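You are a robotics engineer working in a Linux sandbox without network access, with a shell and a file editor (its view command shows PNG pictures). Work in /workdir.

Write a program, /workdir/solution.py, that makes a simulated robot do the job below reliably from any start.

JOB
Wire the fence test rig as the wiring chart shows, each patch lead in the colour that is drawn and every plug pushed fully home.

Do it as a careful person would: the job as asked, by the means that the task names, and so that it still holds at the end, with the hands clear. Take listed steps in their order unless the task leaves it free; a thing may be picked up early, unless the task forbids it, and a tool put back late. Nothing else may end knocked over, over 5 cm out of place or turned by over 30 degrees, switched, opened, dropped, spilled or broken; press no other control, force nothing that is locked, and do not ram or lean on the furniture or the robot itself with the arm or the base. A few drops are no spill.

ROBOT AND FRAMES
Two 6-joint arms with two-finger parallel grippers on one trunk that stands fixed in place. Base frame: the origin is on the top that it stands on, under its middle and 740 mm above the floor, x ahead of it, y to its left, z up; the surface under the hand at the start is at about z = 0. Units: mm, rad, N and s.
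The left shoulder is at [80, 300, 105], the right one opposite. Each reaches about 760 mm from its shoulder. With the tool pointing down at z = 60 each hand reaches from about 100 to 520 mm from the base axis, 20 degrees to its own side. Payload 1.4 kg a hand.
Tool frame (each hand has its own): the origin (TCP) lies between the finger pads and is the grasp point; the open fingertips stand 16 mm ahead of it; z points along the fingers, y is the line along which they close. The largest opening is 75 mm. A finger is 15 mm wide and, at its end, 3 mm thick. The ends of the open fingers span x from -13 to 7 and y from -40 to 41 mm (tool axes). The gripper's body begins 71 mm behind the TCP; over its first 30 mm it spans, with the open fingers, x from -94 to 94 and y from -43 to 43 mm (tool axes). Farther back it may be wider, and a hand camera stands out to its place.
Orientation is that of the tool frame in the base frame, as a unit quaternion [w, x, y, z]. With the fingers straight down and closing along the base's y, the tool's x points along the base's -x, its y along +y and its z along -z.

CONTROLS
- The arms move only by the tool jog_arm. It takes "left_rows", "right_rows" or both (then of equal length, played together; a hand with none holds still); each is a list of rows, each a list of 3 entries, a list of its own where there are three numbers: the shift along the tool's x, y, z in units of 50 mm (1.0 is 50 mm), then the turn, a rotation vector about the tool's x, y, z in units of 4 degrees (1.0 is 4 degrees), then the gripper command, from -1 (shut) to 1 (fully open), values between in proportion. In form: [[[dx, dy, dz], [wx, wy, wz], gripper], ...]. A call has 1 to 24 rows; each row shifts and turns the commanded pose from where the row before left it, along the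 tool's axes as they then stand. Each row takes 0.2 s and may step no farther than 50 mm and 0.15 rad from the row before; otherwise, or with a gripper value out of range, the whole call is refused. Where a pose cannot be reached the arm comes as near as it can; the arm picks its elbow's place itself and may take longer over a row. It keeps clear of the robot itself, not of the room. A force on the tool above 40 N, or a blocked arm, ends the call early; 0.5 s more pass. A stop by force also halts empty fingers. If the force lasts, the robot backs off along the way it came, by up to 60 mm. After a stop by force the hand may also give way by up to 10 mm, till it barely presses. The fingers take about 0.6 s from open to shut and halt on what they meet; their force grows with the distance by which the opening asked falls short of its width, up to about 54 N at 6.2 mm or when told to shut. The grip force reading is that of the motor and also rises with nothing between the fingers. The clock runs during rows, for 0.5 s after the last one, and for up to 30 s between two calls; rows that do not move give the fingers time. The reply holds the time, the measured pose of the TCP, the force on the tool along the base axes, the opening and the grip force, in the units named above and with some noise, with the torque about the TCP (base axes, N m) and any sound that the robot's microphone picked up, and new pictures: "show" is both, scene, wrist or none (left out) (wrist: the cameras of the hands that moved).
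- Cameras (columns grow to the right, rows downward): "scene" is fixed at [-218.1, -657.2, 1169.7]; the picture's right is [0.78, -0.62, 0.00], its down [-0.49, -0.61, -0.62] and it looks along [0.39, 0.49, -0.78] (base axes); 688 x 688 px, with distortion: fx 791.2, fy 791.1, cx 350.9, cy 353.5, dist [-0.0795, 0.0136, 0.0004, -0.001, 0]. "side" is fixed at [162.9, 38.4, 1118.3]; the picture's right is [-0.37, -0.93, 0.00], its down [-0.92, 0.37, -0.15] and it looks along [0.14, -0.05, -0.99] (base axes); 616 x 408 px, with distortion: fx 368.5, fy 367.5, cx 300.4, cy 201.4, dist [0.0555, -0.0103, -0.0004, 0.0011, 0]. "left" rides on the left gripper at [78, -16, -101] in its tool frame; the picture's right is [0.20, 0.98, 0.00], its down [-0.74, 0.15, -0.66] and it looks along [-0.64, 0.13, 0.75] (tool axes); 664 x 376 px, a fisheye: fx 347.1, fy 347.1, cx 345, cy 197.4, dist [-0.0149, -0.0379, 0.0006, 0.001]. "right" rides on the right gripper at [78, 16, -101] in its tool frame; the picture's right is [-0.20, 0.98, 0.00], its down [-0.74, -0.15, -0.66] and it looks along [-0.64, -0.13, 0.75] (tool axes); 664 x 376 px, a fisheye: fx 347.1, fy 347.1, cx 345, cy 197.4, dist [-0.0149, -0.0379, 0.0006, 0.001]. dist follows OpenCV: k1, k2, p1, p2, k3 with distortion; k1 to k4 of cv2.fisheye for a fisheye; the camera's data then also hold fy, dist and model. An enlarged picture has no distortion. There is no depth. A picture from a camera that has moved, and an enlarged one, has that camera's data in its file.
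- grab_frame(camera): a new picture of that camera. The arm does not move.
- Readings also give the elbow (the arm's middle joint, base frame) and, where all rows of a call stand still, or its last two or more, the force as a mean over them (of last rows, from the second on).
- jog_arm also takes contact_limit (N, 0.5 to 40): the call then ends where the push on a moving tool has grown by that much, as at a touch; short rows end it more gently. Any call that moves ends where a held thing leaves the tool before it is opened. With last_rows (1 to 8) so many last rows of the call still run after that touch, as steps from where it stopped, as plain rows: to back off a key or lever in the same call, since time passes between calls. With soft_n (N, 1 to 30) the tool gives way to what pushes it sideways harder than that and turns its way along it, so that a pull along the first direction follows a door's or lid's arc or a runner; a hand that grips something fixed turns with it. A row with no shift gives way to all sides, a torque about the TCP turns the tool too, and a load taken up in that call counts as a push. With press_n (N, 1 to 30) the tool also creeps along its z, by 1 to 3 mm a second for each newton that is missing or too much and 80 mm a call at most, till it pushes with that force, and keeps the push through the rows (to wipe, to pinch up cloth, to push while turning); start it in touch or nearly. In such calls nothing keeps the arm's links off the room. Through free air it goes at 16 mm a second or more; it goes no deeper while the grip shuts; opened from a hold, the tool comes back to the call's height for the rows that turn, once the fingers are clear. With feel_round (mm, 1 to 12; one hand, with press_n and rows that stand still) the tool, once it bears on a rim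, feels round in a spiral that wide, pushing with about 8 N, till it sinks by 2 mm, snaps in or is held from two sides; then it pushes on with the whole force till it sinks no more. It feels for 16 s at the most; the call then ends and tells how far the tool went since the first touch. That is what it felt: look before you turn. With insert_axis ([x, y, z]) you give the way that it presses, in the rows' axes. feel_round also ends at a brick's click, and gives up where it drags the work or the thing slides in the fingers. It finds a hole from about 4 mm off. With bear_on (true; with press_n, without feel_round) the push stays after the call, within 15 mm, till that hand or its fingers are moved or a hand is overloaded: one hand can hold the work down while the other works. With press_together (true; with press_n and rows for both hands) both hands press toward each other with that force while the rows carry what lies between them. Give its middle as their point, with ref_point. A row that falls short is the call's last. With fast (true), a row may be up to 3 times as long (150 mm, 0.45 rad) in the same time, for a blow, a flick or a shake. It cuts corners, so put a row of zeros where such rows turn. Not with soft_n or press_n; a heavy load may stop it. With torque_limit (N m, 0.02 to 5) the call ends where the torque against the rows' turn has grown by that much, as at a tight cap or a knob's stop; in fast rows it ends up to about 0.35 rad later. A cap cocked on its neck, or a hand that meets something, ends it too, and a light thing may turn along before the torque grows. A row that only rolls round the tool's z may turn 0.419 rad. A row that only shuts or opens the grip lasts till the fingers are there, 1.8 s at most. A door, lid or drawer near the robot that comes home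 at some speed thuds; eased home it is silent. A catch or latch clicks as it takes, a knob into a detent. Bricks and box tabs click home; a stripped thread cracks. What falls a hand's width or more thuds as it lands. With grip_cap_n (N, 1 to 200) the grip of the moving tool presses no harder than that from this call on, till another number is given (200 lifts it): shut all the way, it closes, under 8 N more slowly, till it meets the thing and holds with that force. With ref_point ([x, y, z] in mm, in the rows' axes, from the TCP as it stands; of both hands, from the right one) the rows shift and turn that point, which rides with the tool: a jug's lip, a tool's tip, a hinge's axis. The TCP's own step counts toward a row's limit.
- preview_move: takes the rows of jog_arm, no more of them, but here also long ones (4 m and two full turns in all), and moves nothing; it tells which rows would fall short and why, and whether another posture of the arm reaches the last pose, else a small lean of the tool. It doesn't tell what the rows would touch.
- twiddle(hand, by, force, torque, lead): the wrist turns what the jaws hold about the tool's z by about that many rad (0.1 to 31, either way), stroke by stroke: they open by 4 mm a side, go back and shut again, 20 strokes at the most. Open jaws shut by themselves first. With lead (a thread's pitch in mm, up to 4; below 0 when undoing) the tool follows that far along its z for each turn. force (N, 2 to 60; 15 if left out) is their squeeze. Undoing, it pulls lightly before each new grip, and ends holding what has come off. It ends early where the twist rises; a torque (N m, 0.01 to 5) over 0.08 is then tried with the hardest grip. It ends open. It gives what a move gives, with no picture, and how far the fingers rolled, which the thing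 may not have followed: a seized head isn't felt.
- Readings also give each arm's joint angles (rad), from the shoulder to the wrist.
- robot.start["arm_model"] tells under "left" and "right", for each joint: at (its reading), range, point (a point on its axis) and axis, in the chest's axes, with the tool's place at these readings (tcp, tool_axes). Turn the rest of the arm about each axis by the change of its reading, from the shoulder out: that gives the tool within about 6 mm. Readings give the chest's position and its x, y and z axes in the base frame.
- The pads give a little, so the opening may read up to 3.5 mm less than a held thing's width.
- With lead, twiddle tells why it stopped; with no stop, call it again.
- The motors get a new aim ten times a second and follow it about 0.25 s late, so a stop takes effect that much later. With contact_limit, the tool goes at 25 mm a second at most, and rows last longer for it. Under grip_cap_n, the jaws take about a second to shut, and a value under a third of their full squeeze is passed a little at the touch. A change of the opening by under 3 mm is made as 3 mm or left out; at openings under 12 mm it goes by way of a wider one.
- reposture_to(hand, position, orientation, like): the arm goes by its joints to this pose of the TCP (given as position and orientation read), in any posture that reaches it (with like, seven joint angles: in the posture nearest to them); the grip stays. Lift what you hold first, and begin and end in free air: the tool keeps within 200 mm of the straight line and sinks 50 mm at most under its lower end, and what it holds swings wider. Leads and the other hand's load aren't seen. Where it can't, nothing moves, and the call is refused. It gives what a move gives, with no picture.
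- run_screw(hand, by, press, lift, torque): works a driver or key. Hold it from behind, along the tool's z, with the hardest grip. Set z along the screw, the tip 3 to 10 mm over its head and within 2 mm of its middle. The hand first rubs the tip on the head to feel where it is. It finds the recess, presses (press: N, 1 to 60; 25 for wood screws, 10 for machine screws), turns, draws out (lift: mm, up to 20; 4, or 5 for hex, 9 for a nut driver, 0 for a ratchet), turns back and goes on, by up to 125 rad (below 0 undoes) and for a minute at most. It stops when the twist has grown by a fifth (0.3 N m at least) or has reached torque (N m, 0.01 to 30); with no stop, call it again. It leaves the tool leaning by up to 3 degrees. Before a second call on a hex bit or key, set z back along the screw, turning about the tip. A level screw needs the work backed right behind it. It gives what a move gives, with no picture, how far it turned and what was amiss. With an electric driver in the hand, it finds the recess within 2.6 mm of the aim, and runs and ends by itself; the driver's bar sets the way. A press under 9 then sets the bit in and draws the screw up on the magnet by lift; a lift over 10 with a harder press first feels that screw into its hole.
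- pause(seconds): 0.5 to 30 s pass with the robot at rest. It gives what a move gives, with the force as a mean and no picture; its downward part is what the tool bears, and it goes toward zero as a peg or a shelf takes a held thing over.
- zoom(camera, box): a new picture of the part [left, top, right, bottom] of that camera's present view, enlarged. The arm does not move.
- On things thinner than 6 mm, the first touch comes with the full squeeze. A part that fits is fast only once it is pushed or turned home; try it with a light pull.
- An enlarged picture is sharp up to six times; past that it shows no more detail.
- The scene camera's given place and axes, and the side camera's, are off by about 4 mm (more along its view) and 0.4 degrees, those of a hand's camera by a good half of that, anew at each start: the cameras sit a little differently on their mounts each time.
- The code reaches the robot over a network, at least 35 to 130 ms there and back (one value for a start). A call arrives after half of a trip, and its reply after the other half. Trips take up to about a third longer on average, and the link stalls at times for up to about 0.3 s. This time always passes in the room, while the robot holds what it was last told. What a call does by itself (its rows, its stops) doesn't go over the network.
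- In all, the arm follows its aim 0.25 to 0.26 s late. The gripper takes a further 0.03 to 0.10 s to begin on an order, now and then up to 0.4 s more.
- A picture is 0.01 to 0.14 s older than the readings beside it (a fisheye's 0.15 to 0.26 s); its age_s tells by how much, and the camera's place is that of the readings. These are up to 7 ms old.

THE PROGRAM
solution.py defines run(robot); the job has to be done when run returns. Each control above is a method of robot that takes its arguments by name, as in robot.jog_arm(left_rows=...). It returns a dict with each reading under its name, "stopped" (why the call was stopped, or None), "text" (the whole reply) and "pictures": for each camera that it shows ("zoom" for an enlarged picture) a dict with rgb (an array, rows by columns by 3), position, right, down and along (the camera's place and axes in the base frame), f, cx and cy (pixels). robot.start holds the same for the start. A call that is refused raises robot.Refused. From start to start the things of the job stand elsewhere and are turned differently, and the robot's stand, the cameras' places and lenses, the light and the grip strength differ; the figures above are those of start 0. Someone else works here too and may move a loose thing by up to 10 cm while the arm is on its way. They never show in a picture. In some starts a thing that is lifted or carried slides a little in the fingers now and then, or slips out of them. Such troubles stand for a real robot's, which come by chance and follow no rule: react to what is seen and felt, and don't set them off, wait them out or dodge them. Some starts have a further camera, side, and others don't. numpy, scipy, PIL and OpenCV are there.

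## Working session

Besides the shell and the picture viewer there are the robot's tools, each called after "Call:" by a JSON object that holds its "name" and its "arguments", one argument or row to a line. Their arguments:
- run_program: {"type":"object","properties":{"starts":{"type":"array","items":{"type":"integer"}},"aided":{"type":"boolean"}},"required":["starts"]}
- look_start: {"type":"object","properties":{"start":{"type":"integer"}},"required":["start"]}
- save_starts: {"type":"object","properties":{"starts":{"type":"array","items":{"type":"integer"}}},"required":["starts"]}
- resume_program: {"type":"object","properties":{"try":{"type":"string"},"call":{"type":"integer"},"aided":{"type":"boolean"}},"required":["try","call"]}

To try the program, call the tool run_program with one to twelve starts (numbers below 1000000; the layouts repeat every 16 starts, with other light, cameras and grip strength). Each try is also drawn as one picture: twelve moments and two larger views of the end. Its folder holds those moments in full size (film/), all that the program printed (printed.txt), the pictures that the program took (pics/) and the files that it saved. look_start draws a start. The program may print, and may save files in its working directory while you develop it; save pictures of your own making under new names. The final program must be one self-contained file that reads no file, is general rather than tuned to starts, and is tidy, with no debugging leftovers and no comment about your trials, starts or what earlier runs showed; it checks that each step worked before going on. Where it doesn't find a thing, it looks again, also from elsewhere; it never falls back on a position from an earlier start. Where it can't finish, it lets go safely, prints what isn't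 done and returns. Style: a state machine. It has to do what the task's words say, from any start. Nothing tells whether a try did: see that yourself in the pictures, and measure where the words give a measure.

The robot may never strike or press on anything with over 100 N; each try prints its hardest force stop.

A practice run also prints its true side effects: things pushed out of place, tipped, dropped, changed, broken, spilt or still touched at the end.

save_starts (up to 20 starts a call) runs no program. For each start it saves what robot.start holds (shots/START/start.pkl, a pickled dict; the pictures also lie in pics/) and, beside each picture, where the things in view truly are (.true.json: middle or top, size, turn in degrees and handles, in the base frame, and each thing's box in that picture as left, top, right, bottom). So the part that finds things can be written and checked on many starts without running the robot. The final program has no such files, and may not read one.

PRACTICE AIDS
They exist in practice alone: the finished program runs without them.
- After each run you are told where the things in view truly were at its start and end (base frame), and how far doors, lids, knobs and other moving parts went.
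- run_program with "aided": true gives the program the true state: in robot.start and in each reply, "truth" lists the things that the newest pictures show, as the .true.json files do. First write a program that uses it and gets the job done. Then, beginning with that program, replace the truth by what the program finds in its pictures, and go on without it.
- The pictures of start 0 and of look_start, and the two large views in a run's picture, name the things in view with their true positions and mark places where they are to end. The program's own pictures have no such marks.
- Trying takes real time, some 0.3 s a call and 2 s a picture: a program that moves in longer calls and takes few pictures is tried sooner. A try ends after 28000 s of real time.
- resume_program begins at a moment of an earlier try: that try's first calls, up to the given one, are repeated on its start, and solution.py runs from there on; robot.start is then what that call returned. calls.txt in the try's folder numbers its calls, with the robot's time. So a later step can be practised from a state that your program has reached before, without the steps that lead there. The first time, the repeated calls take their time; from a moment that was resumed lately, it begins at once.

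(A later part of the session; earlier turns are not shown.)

```bash
cd /workdir; cat src/m3_bench.py src/m4_fit.py
```

```text
# ---------------------------------------------------------------- the bench and the leads on it

COLOURS = ('red', 'black', 'green', 'yellow')
PLUG_RADIUS, BODY_HALF, PIN_END, RELIEF_END = 7.5, 13.5, 28.5, 21.5  # from the middle of the plug's body
REST_HEIGHT = 6.9  # of a plug's axis when it lies on the bench
CABLE_LENGTH = 353.


@dataclasses.dataclass(eq=False)
class Plug:
    """A plug's pose: the middle of its body, and axes whose first one points along the pin."""
    colour: str
    position: np.ndarray
    axes: np.ndarray
    score: float = 0.

    @property
    def heading(self):
        return math.atan2(self.axes[1, 0], self.axes[0, 0])

    def at(self, along):
        return self.position + along * self.axes[:, 0]

    def around(self, along, across):
        """A level grid of points about the plug."""
        return self.position + box_corners(along, across, (0.,)) @ turn(UP * self.heading).T

    def into(self, origin, axes):
        return Plug(self.colour, (self.position - origin) @ axes, axes.T @ self.axes, self.score)

    def out_of(self, origin, axes):
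        return Plug(self.colour, origin + axes @ self.position, axes @ self.axes, self.score)


def arm_capsules(calibration, hand, q):
    """An arm as capsules (end, end, radius): pedestal, upper arm, forearm, wrist, gripper, fingers, camera."""
    tcp, tool, _, points = calibration.links(hand, q)
    return [(points[0] * [1, 1, 0], points[1], 55.), (points[1], points[2], 50.), (points[2], points[3], 48.),
            (points[3], points[5], 55.), (points[5], tcp + tool @ [-35, 0, -70], 75.),
            (tcp + tool @ [-35, 0, -70], tcp, 45.), (tcp + tool @ [-20, 0, -115], tcp + tool @ [90, 0, -110], 35.)]


POLE = [(0 * UP, 25 * UP, 55.), (0 * UP, 1200 * UP, 22.)]  # capsules: the foot and the shaft of the robot's mast


def segment_gap(a0, a1, b0, b1):
    """Least distance between segments (broadcasts over leading axes)."""
    u, v, w = a1 - a0, b1 - b0, a0 - b0
    uu, uv, vv, uw, vw = [(p * q).sum(-1) for p, q in ((u, u), (u, v), (v, v), (u, w), (v, w))]
    s = np.clip((uv * vw - vv * uw) / np.maximum(uu * vv - uv * uv, 1e-6), 0, 1)
    t = np.clip((uv * s + vw) / np.maximum(vv, 1e-6), 0, 1)
    s = np.clip((uv * t - uw) / np.maximum(uu, 1e-6), 0, 1)
    return np.linalg.norm(w + s[..., None] * u - t[..., None] * v, axis=-1)


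def likeness(rgb):
    """How much each pixel looks like each colour of lead, from 0 to 1; rgb is 1 for the bare bench."""
    tints = colour_maps(rgb * 140.)
    maps = {colour: np.clip((tint - 0.2) / 0.6, 0, 1) for colour, tint in tints.items()}
    maps['red'] = maps['red'] * (1 - np.clip(tints['yellow'] - 0.4, 0, 1))
    maps['black'] = np.clip((0.74 - rgb.max(-1)) / 0.26, 0, 1) * (1 - np.maximum.reduce(list(maps.values())))
    return maps


class Bench:
    """The bench from above at 1 mm a cell, pieced together from views; the robot is at the bottom."""
    FAR, LEFT, SHAPE, HEIGHT = 570., 656., (512, 1344), 5.
    COARSE = 16

    def __init__(self, calibration, filled):
        self.calibration, self.filled = calibration, filled
        self.rgb = np.ones(self.SHAPE + (3,), np.float32)
        self.quality = np.zeros(self.SHAPE, np.float32)
        self.maps, self.sighted = likeness(self.rgb), []

    @classmethod
    def cell(cls, points):
        return np.stack([cls.LEFT - points[..., 1], cls.FAR - points[..., 0]], -1)

    @classmethod
    def grid(cls, step=1):
        rows, columns = np.mgrid[:cls.SHAPE[0] // step, :cls.SHAPE[1] // step] * step + (step - 1) / 2
        return np.stack([cls.FAR - rows, cls.LEFT - columns, np.full(rows.shape, cls.HEIGHT)], -1)

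    def in_zone(self, points):
        """Whether points lie on the bench, before the boxes or beside them."""
        depth, along = self.calibration.rig.to_rig(points)[..., 0], self.calibration.rig.along(points)
        return (along > -240) & (along < 915) & (depth < np.where((along < -30) | (along > 715), 90, -2))

    def out_of_sight(self, view, points):
        """Whether a box, a seated plug or an arm stands between a view and these points."""
        rig = self.calibration.rig
        blocked = sample(view.hidden_by_hand(0.012).astype(np.float32), view.pixels(points), 1.) > 0
        origin = rig.to_rig(view.origin)
        rays = rig.to_rig(points) - origin + 1e-9
        for low, high in obstacles(self.filled):
            near, far = (low - 2 - origin) / rays, (high + 2 - origin) / rays
            blocked |= np.minimum(near, far).max(-1) < np.minimum(np.maximum(near, far).min(-1), 1.)
        for hand in HANDS:
            capsules = arm_capsules(self.calibration, hand, view.postures[hand])
            foot = capsules[0][0]
            blocked |= (np.abs(points - foot)[..., :2] < [48, 112]).all(-1)
            for a, b, radius in capsules[:3] + POLE[:1] if hand == view.hand else capsules:
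                blocked |= segment_gap(view.origin, points, a, b) < radius
        return blocked

    def worth(self, view, step):
        """How well a view shows each cell of a coarser grid: 0 where hidden, more for near and steep."""
        points = self.grid(step)
        rays = points - view.origin
        distance = np.linalg.norm(rays, axis=-1)
        steepness = -rays[..., 2] / distance
        shown = (steepness > 0.45) & view.shows(points, 4) & self.in_zone(points)
        shown[shown] = ~self.out_of_sight(view, points[shown])
        return np.where(shown, steepness ** 2 * 300. / distance, 0.).astype(np.float32)

    def add(self, view):
        """Takes in a view: its plugs, and its pixels where they are the best so far."""
        quality = cv2.resize(self.worth(view, 4), self.SHAPE[::-1], interpolation=cv2.INTER_NEAREST)
        valid = cv2.erode((quality > 0).astype(np.uint8), np.ones((3, 3), np.uint8))
        if valid.sum() < 5000:
            return
        rgb = sample(view.rgb, view.pixels(self.grid()))
        rgb /= np.median(rgb[valid > 0], 0)
        grey = cv2.resize(rgb.min(-1) * valid, None, fx=0.25, fy=0.25, interpolation=cv2.INTER_AREA)
        light = cv2.morphologyEx(grey, cv2.MORPH_CLOSE, np.ones((11, 11), np.uint8))
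        light = blur(light, 1.5) / np.maximum(blur((light > 0).astype(np.float32), 1.5), 0.01)
        rgb /= np.maximum(cv2.resize(light, self.SHAPE[::-1]), 0.45)[..., None]
        rgb[valid == 0] = 1.
        inside = np.minimum(cv2.distanceTransform(valid, cv2.DIST_L2, 3), 25.) / 25.
        quality = blur(quality, 3.) * inside
        for colour, image in likeness(rgb).items():
            for plug in self.detect(colour, image):
                if (sample(valid, self.cell(plug.around(np.arange(-27, 14, 4), (-4, 0, 4)))) > 0).mean() > 0.85:
                    self.sighted.append((plug.score + 0.2 * float(sample(quality, self.cell(plug.position))), plug))
        better = quality > self.quality
        self.rgb[better], self.quality[better] = rgb[better], quality[better]
        self.maps = likeness(self.rgb)

    def forget(self, low=-1e4, high=1e4):
        """Drops what is known of a stretch of the bench, measured along the rig."""
        along = self.calibration.rig.along
        stale = np.abs(along(self.grid()) - (low + high) / 2) < (high - low) / 2
        self.rgb[stale], self.quality[stale] = 1., 0.
        self.sighted = [(merit, plug) for merit, plug in self.sighted if not low < along(plug.position) < high]
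        self.maps = likeness(self.rgb)

    def value(self, colour, points):
        return sample(self.maps[colour], self.cell(points))

    def clutter(self, points):
        """1 where a lead lies, 0 on the bare bench, in between where unseen."""
        unseen = sample(self.quality, self.cell(points)) == 0
        return np.maximum.reduce([self.value(colour, points) for colour in COLOURS] + [0.4 * unseen])

    @classmethod
    def detect(cls, colour, image):
        """The plugs in a map of one colour."""
        parts = [(box_corners(np.arange(-11, 12, 2), (-5, -2.5, 0, 2.5, 5)), 1.),  # body
                 (box_corners(np.arange(-28, -15, 2), (-1.5, 0, 1.5)), 0.35),  # strain relief and cable
                 (box_corners(np.arange(-10, 11, 4), (-12, 12)), -0.3),  # beside the body
                 (box_corners((-21, -19, 19, 21), (-7, 7)), -0.3),  # off its corners
                 (box_corners((19, 21, 23, 26, 29, 32, 35), (-3, 0, 3)), -0.25)]  # round the bare pin
        thick = cv2.distanceTransform((blur(image, 1.) > 0.5).astype(np.uint8), cv2.DIST_L2, 5)
        rows, columns = np.nonzero((thick[::2, ::2] > 4.2) & (cv2.dilate(thick, np.ones((31, 31)))[::2, ::2] < 17))
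        if not len(rows):
            return []
        places = np.stack([cls.FAR - 2. * rows, cls.LEFT - 2. * columns], 1)
        headings = np.radians(np.arange(0, 360, 7.5))
        spin = np.array([turn(UP * heading)[:2, :2].T for heading in headings])

        def rate(at):
            return sum(weight * sample(image, cls.cell(at[:, None, None] + part @ spin)).mean(-1)
                       for part, weight in parts)

        scores = np.vstack([rate(places[k:k + 200]) for k in range(0, len(places), 200)])
        found = []
        while scores.max() > 0.8 and len(found) < 16:
            index, way = np.unravel_index(scores.argmax(), scores.shape)
            near = (np.linalg.norm(places - places[index], axis=1) < 5)[:, None] & (
                np.abs(wrap(headings - headings[way])) < 0.3)
            weights = np.exp((scores - scores.max()) / 0.02) * near
            heading = np.angle((weights.sum(0) * np.exp(1j * headings)).sum())
            middle = weights.sum(1) @ places / weights.sum()
            found.append(Plug(colour, np.r_[middle, REST_HEIGHT], turn(UP * heading), float(scores.max())))
            local = (places - middle) @ spin[way].T
            scores[(np.abs(local[:, 0]) < 24) & (np.abs(local[:, 1]) < 11)] = 0
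        return found

    def plugs(self, colour):
        """The loose plugs of one colour, each as its best view showed it."""
        found = []
        for _, plug in sorted(self.sighted, key=lambda entry: -entry[0]):
            if plug.colour == colour and not any(
                    (np.abs((plug.position - other.position) @ other.axes)[:2] < [24, 11]).all() for other in found):
                found.append(plug)
        return found

    def trace(self, colour, start, heading, goals, step=5., beam=400):
        """Follows a cable from a point. Gives (cost, path) or None for each goal: (point, heading, looseness)."""
        others = np.maximum.reduce([self.maps[c] for c in COLOURS if c != colour])
        width = cv2.distanceTransform((self.maps[colour] > 0.5).astype(np.uint8), cv2.DIST_L2, 3)
        price = 1 - np.clip(blur(self.maps[colour], 1.) * 1.25, 0, 1) + 0.04 * np.clip(width - 4, 0, 5)
        price = np.minimum(price, 1 - 0.65 * cv2.dilate(others, np.ones((3, 3))))
        price = np.where(self.quality > 0, price, 0.3).astype(np.float32) * 2.5
        bends = np.radians([-24, -16, -10, -5, 0, 5, 10, 16, 24])
        paths, angle, bend = np.array(start, float)[None, None, :2], np.array([heading]), np.zeros(1)
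        cost, results = np.zeros(1), [None] * len(goals)
        for count in range(1, int(1.2 * CABLE_LENGTH / step)):
            parent, choice = np.divmod(np.arange(len(cost) * len(bends)), len(bends))
            angle, smooth = angle[parent] + bends[choice], bend[parent]
            move = step * np.stack([np.cos(angle), np.sin(angle)], 1)
            ends = paths[parent, -1] + move
            cost = (cost[parent] + 2. * bends[choice] ** 2 + 4. * (bends[choice] - smooth) ** 2
                    + (sample(price, self.cell(ends), 1.) + sample(price, self.cell(ends - move / 2), 1.)) / 2)
            order = np.argsort(cost)
            state = np.round(np.c_[ends / 3., angle / 0.2]).astype(np.int64)[order] @ [1 << 24, 1 << 12, 1]
            keep = order[np.sort(np.unique(state, return_index=True)[1])[:beam]]
            paths = np.concatenate([paths[parent[keep]], ends[keep, None]], 1)
            angle, cost, bend = angle[keep], cost[keep], (0.6 * smooth + 0.4 * bends[choice])[keep]
            for index, (point, arrival, looseness) in enumerate(goals):
                gap = np.linalg.norm(paths[:, -1] - point[:2], axis=1) / looseness
                misses = (gap / 4) ** 2 + (wrap(angle - arrival) / 0.4) ** 2 / looseness
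                total = cost + misses + ((count * step - CABLE_LENGTH) / 22) ** 2 / looseness
                best = total.argmin()
                if gap[best] < 14 and (results[index] is None or total[best] < results[index][0]):
                    results[index] = (float(total[best]), paths[best])
        return results


# ---------------------------------------------------------------- a plug seen from close by

def plug_edges(eye):
    """Points on the edges that show from an eye point (plug frame): places, directions and weights."""
    def ring(along, radius, count):
        angles = (np.arange(count) + 0.5) * 2 * math.pi / count
        return np.stack([np.full(count, along), radius * np.cos(angles), radius * np.sin(angles)], 1)

    corners = ring(0., PLUG_RADIUS, 8)
    lit = unit(corners + np.roll(corners, 1, 0)) @ eye > REST_HEIGHT  # facet k lies before corner k
    lines = []
    for end in (-BODY_HALF, BODY_HALF):
        rim, end_lit = ring(end, PLUG_RADIUS - 0.1, 8), eye[0] / end > 1
        lines += [(rim[k - 1], rim[k], 4, 1.) for k in range(8) if lit[k] or end_lit]
    lines += [(corners[k] - [BODY_HALF, 0, 0], corners[k] + [BODY_HALF, 0, 0], 6, 1. if lit[k] != lit[k - 7] else 0.6)
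              for k in range(8) if lit[k] or lit[k - 7]]
    if eye[0] < -BODY_HALF:
        foot = ring(-BODY_HALF, 4.1, 12)
        lines += [(foot[k - 1], foot[k], 1, 0.8) for k in range(12) if foot[k] @ eye > -1.5 * np.linalg.norm(eye[1:])]
    places = [a + (b - a) * (k + 0.5) / count for a, b, count, _ in lines for k in range(count)]
    directions = [unit(b - a) for a, b, count, _ in lines for _ in range(count)]
    return np.array(places), np.array(directions), np.array([w for _, _, count, w in lines for _ in range(count)])


def picture_edges(view, scale):
    """Edge pixels and their unit normals; scale is the picture's pixels per mm."""
    smooth = np.log(blur(view.rgb, max(1., 0.12 * scale)) + 25.)
    dx, dy = cv2.Sobel(smooth, cv2.CV_32F, 1, 0), cv2.Sobel(smooth, cv2.CV_32F, 0, 1)
    strength = np.hypot(dx, dy)
    channel = strength.argmax(-1)[..., None]
    dx, dy = np.take_along_axis(dx, channel, -1)[..., 0], np.take_along_axis(dy, channel, -1)[..., 0]
    gain = 100. / max(np.median(strength.max(-1)), 0.004)
    dx16, dy16 = [np.clip(d * gain, -2e4, 2e4).astype(np.int16) for d in (dx, dy)]
    rows, columns = np.nonzero(cv2.Canny(dx16, dy16, 170, 330, L2gradient=True))
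    return np.stack([columns, rows], 1).astype(float), unit(np.stack([dx[rows, columns], dy[rows, columns]], 1))


def fit_plug(view, guess, spread, tries=120):
    """Fits the plug's shape to an enlarged picture.

    `spread` is the doubt about the guess, in its own axes: three shifts, then three turns.
    The result's score is the share of its edges that the picture bears out.
    """
    scale = view.focal[0] / np.linalg.norm(guess.position - view.origin)
    places, directions, weights = plug_edges((view.origin - guess.position) @ guess.axes)
    pixels = view.pixels(guess.position + places @ guess.axes.T)
    shown = sample(view.hidden_by_hand(0.).astype(np.float32), pixels, 1.) < 0.5
    edges, normals = picture_edges(view, scale)
    if shown.sum() < 25 or len(edges) < 50:
        return Plug(guess.colour, guess.position, guess.axes, 0.)
    places, directions, weights = places[shown], directions[shown], weights[shown] / weights[shown].sum()

    def keys(at, normal):
        x, y = normal[..., 0], normal[..., 1]
        return np.concatenate([at / scale, 1.6 * np.stack([x * x - y * y, 2 * x * y], -1)], -1)

    tree, spread = cKDTree(keys(edges, normals)), np.asarray(spread, float)
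    to_camera, offset = view.axes.T @ guess.axes, (guess.position - view.origin) @ view.axes
    poses = np.random.default_rng(0).normal(size=(tries, 6)) * spread * np.linspace(0., 1.3, tries)[:, None]
    for reach in (2.5, 2., 1.5, 1.2, 0.9, 0.7, 0.5, 0.4, 0.3, 0.25, 0.25, 0.25):
        turns = Rotation.from_rotvec(poses[:, 3:]).as_matrix().transpose(0, 2, 1)
        arms = places @ turns
        local = (arms + poses[:, None, :3]) @ to_camera.T + offset
        flat = local[..., :2] / local[..., 2:]
        along = directions @ turns @ to_camera.T
        normal = unit(along[..., :2] - flat * along[..., 2:])[..., ::-1] * [1., -1.]
        at = flat * view.focal + view.centre
        distance, nearest = tree.query(keys(at, normal), distance_upper_bound=2 * reach + 0.8)
        residual = ((at - edges[np.minimum(nearest, len(edges) - 1)]) * normal).sum(-1) / scale
        support = np.where(np.isfinite(distance), np.exp(-0.5 * (residual / reach) ** 2), 0.) * weights
        slope = np.concatenate([normal, -(normal * flat).sum(-1, keepdims=True)], -1) @ to_camera
        slope = slope * view.focal[0] / scale / local[..., 2:]
        jac = np.concatenate([slope, np.cross(arms, slope)], -1)
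        weighted = (jac * support[..., None]).transpose(0, 2, 1) * 30. / reach ** 2
        merit = support.sum(1) - 0.008 * ((poses / spread) ** 2).sum(1)
        poses = poses - np.linalg.solve(weighted @ jac + np.diag(spread ** -2.),
                                        weighted @ residual[..., None] + (poses / spread ** 2)[..., None])[..., 0]
    best = merit.argmax()
    return Plug(guess.colour, guess.position + guess.axes @ poses[best, :3], guess.axes @ turn(poses[best, 3:]),
                float(support[best].sum()))


def shows_colour(view, plug):
    """Whether the picture has the plug's colour where its body is."""
    rgb = sample(view.rgb, view.pixels(plug.position + box_corners(np.arange(-10, 11, 2), (-3, 0, 3), (0, 3))))
    tints = {colour: np.median(tint) for colour, tint in colour_maps(rgb).items()}
    if max(tints.values()) > 0.3:
        return max(tints, key=tints.get) == plug.colour
    return plug.colour == 'black' and np.median(rgb) < 0.8 * np.percentile(view.rgb.min(-1), 85)


def socket_shift(view, rig, names, plug):
    """How far these sockets' rims show from where they are expected, behind a held plug."""
    corners = view.pixels(plug.position + box_corners((-BODY_HALF, BODY_HALF), (-7, 7), (-7, 7)) @ plug.axes.T)
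    hidden = view.hidden_by_hand(0.).astype(np.uint8)
    cv2.fillConvexPoly(hidden, cv2.convexHull(np.nan_to_num(corners).astype(np.int32)), 1)
    shift = np.zeros(2)
    for reach, tolerance in ((3.5, 0.5), (1., 0.25)):
        spokes, offsets = map(np.concatenate, zip(*[rim_points(view, rig, name, shift, reach, hidden) for name in names]))
        if len(offsets) < 14:
            return 0 * UP
        change, inliers = fit_rim(spokes, offsets, tolerance, False)
        shift = shift + change[:2]
    firm = np.linalg.eigvalsh(spokes[inliers].T @ spokes[inliers])[0] > 1.5
    return rig.axes @ np.r_[0., shift] if firm and inliers.sum() >= 14 else 0 * UP
```

```bash
cd /workdir; cat src/m5_arms.py src/m6_plan.py
```

```text
# ---------------------------------------------------------------- moving the arms

WIDE_OPEN = 75.


class Blocked(Exception):
    """A move has no clear way, or was stopped."""


class Arm:
    """One arm, steered by its joints so that sag, friction and a wanted push can be allowed for."""
    FRICTION = np.array([4., 11., 7., 10., 8., 6.]) / 1000  # how far each joint trails its aim
    STIFFNESS = np.array([80., 80., 80., 10., 10., 10.]) * 1000  # N mm / rad
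    SWING = np.array([5., 5., -6., 8., 7., 8.]) / 1000

    def __init__(self, cell, hand):
        self.cell, self.hand, self.chain = cell, hand, cell.calibration.chains[hand]
        self.side = 1 if hand == 'left' else -1
        self.friction, self.bias, self.lean = self.FRICTION.copy(), np.zeros(6), np.zeros(6)
        self.aim, self.opening, self.held, self.parked = self.chain.pose(self.joints), WIDE_OPEN, None, False

    @property
    def joints(self):
        return read_joints(self.cell.reply, self.hand, self.chain)

    @property
    def pose(self):
        return self.cell.calibration.tool_pose(self.hand, self.joints)

    @property
    def width(self):
        return self.cell.reply[self.hand + '_gripper_width']

    def joints_for(self, position, rot):
        return self.cell.calibration.joints_for(self.hand, position, rot, self.joints)[0]

    def play(self, steps):
        """Plays rows of (shift, turn). Returns whether they ran to their end."""
        grip, self.parked = 2 * self.opening / WIDE_OPEN - 1, False
        rows = [[(shift / 50).tolist(), (np.degrees(spin) / 4).tolist(), grip] for shift, spin in steps]
        for first in range(0, len(rows), 24):
            reply = self.cell.note(self.cell.robot.jog_arm(**{self.hand + '_rows': rows[first:first + 24]}))
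            if reply['stopped'] or 'out of reach' in reply['text']:
                self.aim = self.chain.pose(self.joints)
                return False
        return True

    def send(self, commands):
        """Aims the joints at these angles, one set a row."""
        steps = []
        for command in commands:
            (position, rot), (start, now) = self.chain.pose(command), self.aim
            spin = turn_vector(now.T @ rot)
            count = math.ceil(max(np.linalg.norm(position - start) / 49., np.linalg.norm(spin) / 0.147, 0.5))
            steps += [((position - start) / count @ now @ turn(spin * k / count), spin / count) for k in range(count)]
            self.aim = position, rot
        return self.play(steps)

    def push_offset(self, q, force):
        """What to add to the joints' aim for the held plug's pin to push that hard into the rig."""
        jac = self.chain.jacobian(q, self.held.at(PIN_END))[:3]
        return jac.T @ self.cell.calibration.rig.axes[:, 0] * force / self.STIFFNESS

    def glide(self, path, forces=None):
        """Runs through joint positions, one a row, leading each joint by its friction."""
        last, commands = self.joints, []
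        for k, q in enumerate(path):
            self.lean, last = np.clip(self.lean + (q - last) / 0.0003, -1, 1), q
            push = 0. if forces is None else self.push_offset(q, forces[k])
            commands.append(q + self.bias + self.friction * self.lean + push)
        if not self.send(commands):
            raise Blocked('the %s arm was stopped' % self.hand)

    def slide(self, position, rot, rows, rest=1):
        """A short move to a pose of the tool."""
        start, goal = self.joints, self.joints_for(position, rot)
        self.glide([start + (goal - start) * min(1., (k + 1) / rows) for k in range(rows + rest)])

    def settle(self, position, rot):
        """Comes to a pose from both sides, which tells the sag and the friction there."""
        goal, misses = self.joints_for(position, rot), []
        for swing in (self.SWING, -self.SWING):
            self.glide([goal + swing * share for share in (0.6, 1., 0.6, 0.25, 0., 0.)])
            misses.append(self.joints - goal)
        self.bias = self.bias - (misses[0] + misses[1]) / 2
        self.friction = np.clip(self.friction + 0.7 * (misses[0] - misses[1]) / 2 * np.sign(self.SWING),
                                0.4 * self.FRICTION, 1.8 * self.FRICTION)

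    def grip(self, opening):
        """Moves the fingers alone."""
        self.opening = opening
        self.play([(0 * UP, 0 * UP)] * 2)


class Cell:
    """The robot with what is known of its surroundings: clear poses, clear ways and pictures."""
    DETOURS = [(74., 0.), (74., 90.), (110., 120.), (140., 170.), (170., 220.)]  # least height and distance from the rig

    def __init__(self, robot):
        self.robot, self.reply, self.heard = robot, robot.start, ''
        self.calibration, self.filled = Calibration(robot.start), []
        self.arms = {hand: Arm(self, hand) for hand in HANDS}
        self.clouds, self.rests = {}, {}
        for hand, arm in self.arms.items():
            spot = arm.chain.points[0] * [1, 1, 0] + 215 * level(0.75 * arm.side) + 135 * UP
            self.rests[hand] = arm.chain.solve(spot, tool_axes(0.75 * arm.side, 0.1), arm.chain.home)[0]

    def note(self, reply):
        self.reply, self.heard = reply, self.heard + str(reply.get('heard') or '')
        return reply

    def clearance(self, hand, q, opening, held=None):
        """The hand's least distance from the rig, the robot and (the fingers aside) the bench."""
        if round(opening) not in self.clouds:
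            self.clouds[round(opening)] = hand_cloud(round(opening))
        cloud, (tcp, tool) = self.clouds[round(opening)], self.calibration.tool_pose(hand, q)
        if held is not None:
            cloud = np.vstack([cloud, held.at(PIN_END), held.at(BODY_HALF)])
        points, other = tcp + cloud @ tool.T, HANDS[1 - HANDS.index(hand)]
        gaps, own = [points[cloud[:, 2] < -40, 2].min()], arm_capsules(self.calibration, hand, q)
        fixed = POLE + arm_capsules(self.calibration, other, self.rests[other])
        for a, b, radius in fixed + own[:2]:
            if segment_gap(tcp, tcp, a, b) < 230 + radius:
                gaps.append(segment_gap(points, points, a, b).min() - radius)
        gaps += [segment_gap(a, b, *POLE[1][:2]) - radius - POLE[1][2] for a, b, radius in own[2:4]]
        if self.calibration.rig is not None:
            local, blocks = self.calibration.rig.to_rig(points), obstacles(self.filled)
            blocks = blocks[((blocks[:, 0] < local.max(0) + 60) & (blocks[:, 1] > local.min(0) - 60)).all(1)]
            gaps += [np.linalg.norm(np.maximum(np.maximum(low - local, local - high), 0), axis=1).min()
                     for low, high in blocks]
        return min(gaps)

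    def reach(self, hand, position, rot, opening, clear):
        """Joint readings for a pose that is within reach and that clear; or None."""
        chain = self.calibration.chains[hand]
        guess, offset = chain.home.copy(), position - 120 * rot[:, 2] - chain.points[0]
        guess[0] = math.atan2(offset[1], offset[0]) * chain.axes[0, 2]
        q, margin = self.calibration.joints_for(hand, position, rot, guess)
        return q if margin > 0.06 and self.clearance(hand, q, opening) >= clear else None

    def _near(self, hand, position, like):
        """Joints that bring the tool to a position, or near it, turned as it is at `like`."""
        limits = self.calibration.chains[hand].limits
        q, margin = self.calibration.joints_for(hand, position, self.calibration.tool_pose(hand, like)[1], like)
        return np.clip(like if margin == -1. else q, limits[:, 0] + 0.04, limits[:, 1] - 0.04)

    def _leg(self, hand, start, goal, pace):
        """Joint positions along a straight line, eased in and out."""
        (a, first), (b, second) = self.calibration.tool_pose(hand, start), self.calibration.tool_pose(hand, goal)
        turning = max(np.linalg.norm(turn_vector(first.T @ second)), np.abs(goal - start).max())
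        count = math.ceil(1.4 * max(np.linalg.norm(b - a) / pace, turning / 0.14) - 0.05)
        shares = [k / count - 0.4 * math.sin(2 * math.pi * k / count) / (2 * math.pi) for k in range(1, count)]
        return [self._near(hand, a + (b - a) * s, start + (goal - start) * s) for s in shares] + [goal] * (count > 0)

    def _way(self, arm, goal, height, distance):
        """A path that rises to a height and keeps a distance from the rig before it crosses over."""
        rig, vias = self.calibration.rig, []
        for q in (arm.joints, goal):
            raised = np.maximum(self.calibration.tool_pose(arm.hand, q)[0], [-1e4, -1e4, height])
            back = 0 * UP if rig is None else rig.axes[:, 0] * max(0., rig.to_rig(raised)[0] + distance)
            vias.append([q, self._near(arm.hand, raised, q), self._near(arm.hand, raised - back, q)])
        stops, pace = vias[0] + vias[1][::-1], 45. if arm.held is None else 32.
        return [q for a, b in zip(stops, stops[1:]) for q in self._leg(arm.hand, a, b, pace)] + [goal] * 2

    def travel(self, arm, goal, opening=None):
        """Takes an arm to joint readings by a clear way, after the other one has made room."""
        other = self.arms[HANDS[1 - HANDS.index(arm.hand)]]
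        if not other.parked:
            self.park(other)
        self._go(arm, goal, arm.opening if opening is None else opening)

    def park(self, arm):
        self._go(arm, self.rests[arm.hand], arm.opening)
        arm.parked = True

    def _go(self, arm, goal, opening):
        span = max(opening, arm.width)

        def rate(q):
            return self.calibration.tool_pose(arm.hand, q)[0], self.clearance(arm.hand, q, span, arm.held)

        ends, ways = [rate(arm.joints), rate(goal)], []
        for height, distance in self.DETOURS:
            path = self._way(arm, goal, height, distance)
            checks = [rate(q) for q in path + [(a + b) / 2 for a, b in zip(path, path[1:])]]
            ways.append((min(clear - min([14.] + [room + 0.2 * np.linalg.norm(place - end) for end, room in ends])
                             for place, clear in checks), path))
            if ways[-1][0] > -2.:
                break
        spare, path = max(ways, key=lambda way: way[0])
        if spare < -8.:
            raise Blocked('no clear way for the %s arm' % arm.hand)
        arm.opening = opening
        arm.glide(path)

    def imagine(self, hand, q, opening):
        """The view that a hand's camera would have at these joint readings; its pixels are not to be used."""
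        return self.calibration.place(View(self.robot.start['pictures'][hand], hand, {**self.rests, hand: q}, opening))

    def look(self, arm, points=None):
        """A picture from the arm's camera, enlarged to these points if any."""
        if points is None:
            picture = self.robot.grab_frame(camera=arm.hand)['pictures'][arm.hand]
        else:
            whole = self.imagine(arm.hand, arm.joints, arm.width)
            size = np.array(whole.rgb.shape[1::-1], float)
            pixels = np.clip(np.where(np.isnan(whole.pixels(points)), size / 2, whole.pixels(points)), 0, size)
            half = np.clip(np.ptp(pixels, axis=0).max() / 2, 56., size[1] / 2)
            middle = np.clip((pixels.min(0) + pixels.max(0)) / 2, half, size - half)
            picture = self.robot.zoom(camera=arm.hand, box=np.r_[middle - half, middle + half].tolist())['pictures']['zoom']
        postures = {hand: each.joints for hand, each in self.arms.items()}
        return self.calibration.place(View(picture, arm.hand, postures, arm.width))


# ---------------------------------------------------------------- pairing the plugs and choosing the next move

PLUGGING_TILT = math.radians(40.)  # of the fingers, so that the hand stays clear of the boxes
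PICK_OPENING, HOVER = 27., 27.
SEATED = 15.  # depth of the pin in a socket
LONGEST_SPAN = 262.  # between a lead's plugs; beyond it one drags the other


@dataclasses.dataclass(eq=False)
class Lead:
    """Each end is a loose Plug or a socket's name; the cable turns anticlockwise from the first to the second."""
    colour: str
    ends: list
    path: np.ndarray = None

    @property
    def loose(self):
        return [k for k, end in enumerate(self.ends) if isinstance(end, Plug)]


@dataclasses.dataclass
class Move:
    """Takes one end of a lead to its socket or, if a spot is given, to that spot on the bench."""
    lead: Lead
    end: int
    socket: str
    hand: str
    tilt: float = PLUGGING_TILT
    backward: bool = False
    spot: np.ndarray = None

    @property
    def plug(self):
        return self.lead.ends[self.end]


def grasp_pose(plug, tilt=PLUGGING_TILT, backward=False, lift=0.8):
    """Tool pose round a lying plug, with the fingertips that far above its underside."""
    heading = plug.heading + math.pi * backward
    rot = tool_axes(heading, tilt)
    position = plug.position - level(heading) * (3. + 8. * tilt / PLUGGING_TILT)
    position[2] += lift - REST_HEIGHT - (rot @ FINGERTIP)[2]
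    return position, rot


def holding_pose(held, position, heading):
    """Tool pose that holds a plug level, with its middle at a position."""
    pin = held.axes[:, 0]
    up = unit(np.cross(pin, [0., 1., 0.]))
    up *= -np.sign(up[2])
    rot = turn(UP * heading) @ np.array([pin, np.cross(up, pin), up])
    return position - rot @ held.position, rot


def plugging_pose(held, rig, hole, offset):
    """Tool pose with the held pin's tip at an offset (rig axes) from a hole."""
    return holding_pose(held, hole + rig.axes @ (np.array(offset, float) - [PIN_END, 0., 0.]), rig.heading)


def end_point(rig, end):
    """Where the cable leaves a loose plug, or the plug in a socket."""
    return end.at(-RELIEF_END) if isinstance(end, Plug) else rig.socket(end) - 35 * rig.axes[:, 0]


def pairings(bench, colour, plugs, known, all_seen):
    """Ways to join two ends by a cable, as (cost, Lead): by tracing it, or as they were joined before."""
    rig, options = bench.calibration.rig, []
    started = [lead for lead in known if len(lead.loose) == 1]
    anchors = [lead.ends[1 - lead.loose[0]] for lead in started]
    for index, plug in enumerate(plugs):
        others = plugs[index + 1:]
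        goals = [(end_point(rig, other), other.heading, 1.) for other in others]
        goals += [(end_point(rig, name) + 12 * rig.axes[:, 0], rig.heading, 4.) for name in anchors]
        traces = bench.trace(colour, end_point(rig, plug), plug.heading + math.pi, goals) if goals else []
        for other, trace in zip(others, traces):
            cost, path = trace or (99., None)
            steps = np.diff(path, axis=0) if trace else np.ones((2, 2))
            clockwise = wrap(np.diff(np.arctan2(steps[:, 1], steps[:, 0]))).sum() < 0
            options.append((cost, Lead(colour, [other, plug] if clockwise else [plug, other], path)))
            for lead, ends in itertools.product(known, ([plug, other], [other, plug])):
                if len(lead.loose) == 2:
                    moved = sum(((a.position - b.position) ** 2).sum() for a, b in zip(ends, lead.ends))
                    options.append((6. + moved / 15. ** 2, Lead(colour, ends, path if cost < 25 else lead.path)))
        for lead, name, trace in zip(started, anchors, traces[len(others):]):
            cost, path = trace or (99., None)
            moved = ((plug.position - lead.ends[lead.loose[0]].position) ** 2).sum()
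            within = np.linalg.norm(end_point(rig, plug) - end_point(rig, name)) < CABLE_LENGTH + 10
            ends = [plug if isinstance(end, Plug) else end for end in lead.ends]
            options.append((min(cost, 6. + moved / 15. ** 2, 18. + cost / 50 if within and all_seen else 99.),
                            Lead(colour, ends, path if cost < 40 else None)))
    return options


def find_leads(bench, colour, known):
    """The leads of one colour that still have a loose end."""
    wires = [wire for wire in CHART if wire[2] == colour]
    missing = sum(name not in bench.filled for wire in wires for name in wire[:2])
    untouched = sum(not set(wire) & set(bench.filled) for wire in wires)
    plugs = sorted(bench.plugs(colour), key=lambda plug: -plug.score)[:missing + 2] if missing else []
    options = pairings(bench, colour, plugs, [lead for lead in known if lead.colour == colour], len(plugs) == missing)
    options = [(22. - cost - 10 * sum(max(0., 1.1 - lead.ends[k].score) for k in lead.loose), lead)
               for cost, lead in options]

    def best(rest, room):
        if not rest:
            return 0., []
        gain, lead = rest[0]
        left = room - (len(lead.loose) == 2)
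        more, leads = best([option for option in rest[1:] if not set(option[1].ends) & set(lead.ends)], left)
        return max((gain + more if left >= 0 else -1., [lead] + leads), best(rest[1:], room), key=lambda way: way[0])

    return best([option for option in options if option[0] > 0], untouched)[1]


def arch(rig, wire):
    """Roughly where the cable of a finished wire will lie."""
    left, right = SOCKETS[wire[0]][0], SOCKETS[wire[1]][0]
    angles = np.linspace(0., math.pi, 80)
    across = (left + right) / 2 - (right - left) / 2 * np.sign(np.cos(angles)) * np.abs(np.cos(angles)) ** 0.8
    curves = [np.stack([-35. - depth * np.sin(angles) ** 0.8, -across, 0 * across], 1) for depth in range(60, 180, 4)]
    return rig.to_base(min(curves, key=lambda curve: abs(
        np.linalg.norm(np.diff(curve, axis=0), axis=1).sum() - CABLE_LENGTH + 12)))


class Planner:
    """Chooses which plug goes where next, and with which hand."""

    def __init__(self, cell, bench):
        self.cell, self.bench, self.rig = cell, bench, cell.calibration.rig
        self.setbacks = []

    def troubles(self, plug):
        """How often an attempt on the plug that lies here has failed."""
        return sum(np.linalg.norm(place - plug.position) < 18 for place in self.setbacks)

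    def assign(self, leads):
        """The wire for each lead: the one it has begun, else the least way from where it lies."""
        wires = {}
        for colour in COLOURS:
            free = [wire for wire in CHART if wire[2] == colour and not set(wire) & set(self.cell.filled)]
            fresh = [lead for lead in leads if lead.colour == colour and len(lead.loose) == 2]
            wires.update(zip(fresh, min(itertools.permutations(free, len(fresh)), key=lambda order: sum(
                (self.rig.along(end.position) - SOCKETS[name][0]) ** 2
                for lead, wire in zip(fresh, order) for end, name in zip(lead.ends, wire)))))
        for lead in leads:
            if len(lead.loose) == 1:
                wires[lead] = next(wire for wire in CHART if lead.ends[1 - lead.loose[0]] in wire)
        return wires

    def crowding(self, plug):
        """The cost of what lies across a plug, or where the fingers have to go."""
        sides = [self.bench.clutter(plug.around(np.arange(-22, 19, 2), (side * 14, side * 16))) for side in (-1, 1)]
        top = plug.around(np.arange(-12, 11, 1), (-1.5, 0, 1.5))
        across = max(self.bench.value(colour, top).reshape(-1, 3).mean(1).max()
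                     for colour in COLOURS if colour != plug.colour)
        return (40. * np.clip(2 * across - 0.7, 0, 1) + 20. * min(side.max() for side in sides) ** 2
                + 12. * sum(side.mean() for side in sides))

    def burden(self, lead, leads):
        """How many times other loose leads lie over this one."""
        count = 0
        for other in leads:
            if other.colour != lead.colour and other.path is not None and lead.path is not None:
                fine = [np.linspace(path[:-1], path[1:], 4, endpoint=False).reshape(-1, 2)
                        for path in (lead.path, other.path)]
                shared = fine[0][cKDTree(fine[1]).query(fine[0])[0] < 1.3]
                if len(shared):
                    count += self.bench.value(other.colour, shared).mean() > self.bench.value(lead.colour, shared).mean()
        return count

    def covering(self, wire, lead, leads):
        """The cost of laying a wire's cable over the plugs of other loose leads."""
        curve = arch(self.rig, wire)[:, :2]
        gaps = [np.linalg.norm(curve - other.ends[k].at(-4.)[:2], axis=1).min()
                for other in leads if other is not lead for k in other.loose]
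        return sum(22. * math.exp(-0.5 * (gap / 28.) ** 2) for gap in gaps)

    def can_grasp(self, hand, plug, tilt=PLUGGING_TILT, backward=False):
        position, rot = grasp_pose(plug, tilt, backward)
        return all(self.cell.reach(hand, position + UP * rise, rot, PICK_OPENING, 3.) is not None
                   for rise in (0., HOVER))

    def plugging_hand(self, plug, socket):
        """A hand that can take this plug straight to a socket, or None."""
        held, hole = plug.into(*grasp_pose(plug)), self.rig.socket(socket)
        for hand in HANDS if plug.position[1] + hole[1] > 0 else HANDS[::-1]:
            if self.can_grasp(hand, plug) and all(
                    self.cell.reach(hand, *plugging_pose(held, self.rig, hole, (depth, 0, 0)), 14., 1.) is not None
                    for depth in (-12., SEATED)):
                return hand
        return None

    def spots(self, along):
        """Places on the bench for a plug, the clear ones near that distance along the rig first."""
        spots = []
        for depth, shift in itertools.product(range(55, 220, 12), range(-72, 73, 12)):
            spot = Plug('', self.rig.to_base([-depth, -along - shift, REST_HEIGHT]), self.rig.axes)
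            near = self.bench.clutter(spot.around(np.arange(-24, 31, 2), np.arange(-14, 15, 2))).mean()
            wide = self.bench.clutter(spot.around(np.arange(-45, 41, 3), np.arange(-27, 28, 3))).mean()
            before = min([99.] + [abs(along + shift - SOCKETS[name][0]) for name in self.cell.filled])
            spots.append((300 * near + 100 * wide + 0.15 * abs(shift) + 0.05 * abs(depth - 110)
                          + 30 * (before < 30 and depth < 110) + 20 * self.troubles(spot), spot))
        return [spot for _, spot in sorted(spots, key=lambda entry: entry[0])]

    def shift_move(self, lead, end, socket, along):
        """A move that lays a plug down straight, near that distance along the rig; or None."""
        plug = lead.ends[end]
        hands = HANDS if self.rig.to_base([0., -along, 0.])[1] > 0 else HANDS[::-1]
        grips = [grip for grip in itertools.product((PLUGGING_TILT, 0.35, 0.), (False, True), hands)
                 if self.can_grasp(grip[2], plug, *grip[:2])]
        for spot in self.spots(along)[:60] if grips else []:
            for tilt, backward, hand in grips:
                if self.can_grasp(hand, spot, tilt, backward) and any(self.can_grasp(each, spot) for each in HANDS):
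                    return Move(lead, end, socket, hand, tilt, backward, spot.position)
        return None

    def choose(self, leads):
        """The best next move, or None."""
        options = []
        for lead, wire in self.assign(leads).items():
            fresh = len(lead.loose) == 2
            shared = 8. * self.burden(lead, leads) + self.covering(wire, lead, leads) if fresh else -70.
            for end in lead.loose:
                plug, other, way = lead.ends[end], end_point(self.rig, lead.ends[1 - end]), 2 * end - 1
                socket = wire[end] if fresh else next(name for name in wire[:2] if name not in self.cell.filled)
                cost = shared + self.crowding(plug) + 30. * self.troubles(plug)
                cost += 0.5 * self.crowding(lead.ends[1 - end]) if fresh else 0.
                span = np.linalg.norm(end_point(self.rig, socket) - other)
                lead_over = (SOCKETS[socket][0] - self.rig.along(other)) * way
                if not fresh or (lead_over > 22 and span < LONGEST_SPAN):
                    options.append((cost + max(0., span - 100) / 25 * fresh, lead, end, socket, None))
                    options.append((cost + 25., lead, end, socket, SOCKETS[socket][0]))
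                else:
                    along = self.rig.along(other) + way * np.clip(lead_over, 50., LONGEST_SPAN - 50)
                    progress = abs(along - self.rig.along(plug.position))
                    options.append((cost + 30. - 0.1 * min(progress, 150.), lead, end, socket, along))
        for _, lead, end, socket, along in sorted(options, key=lambda option: option[0]):
            hand = self.plugging_hand(lead.ends[end], socket) if along is None else None
            move = Move(lead, end, socket, hand) if hand else along is not None and self.shift_move(lead, end, socket, along)
            if move:
                return move
        return None
```

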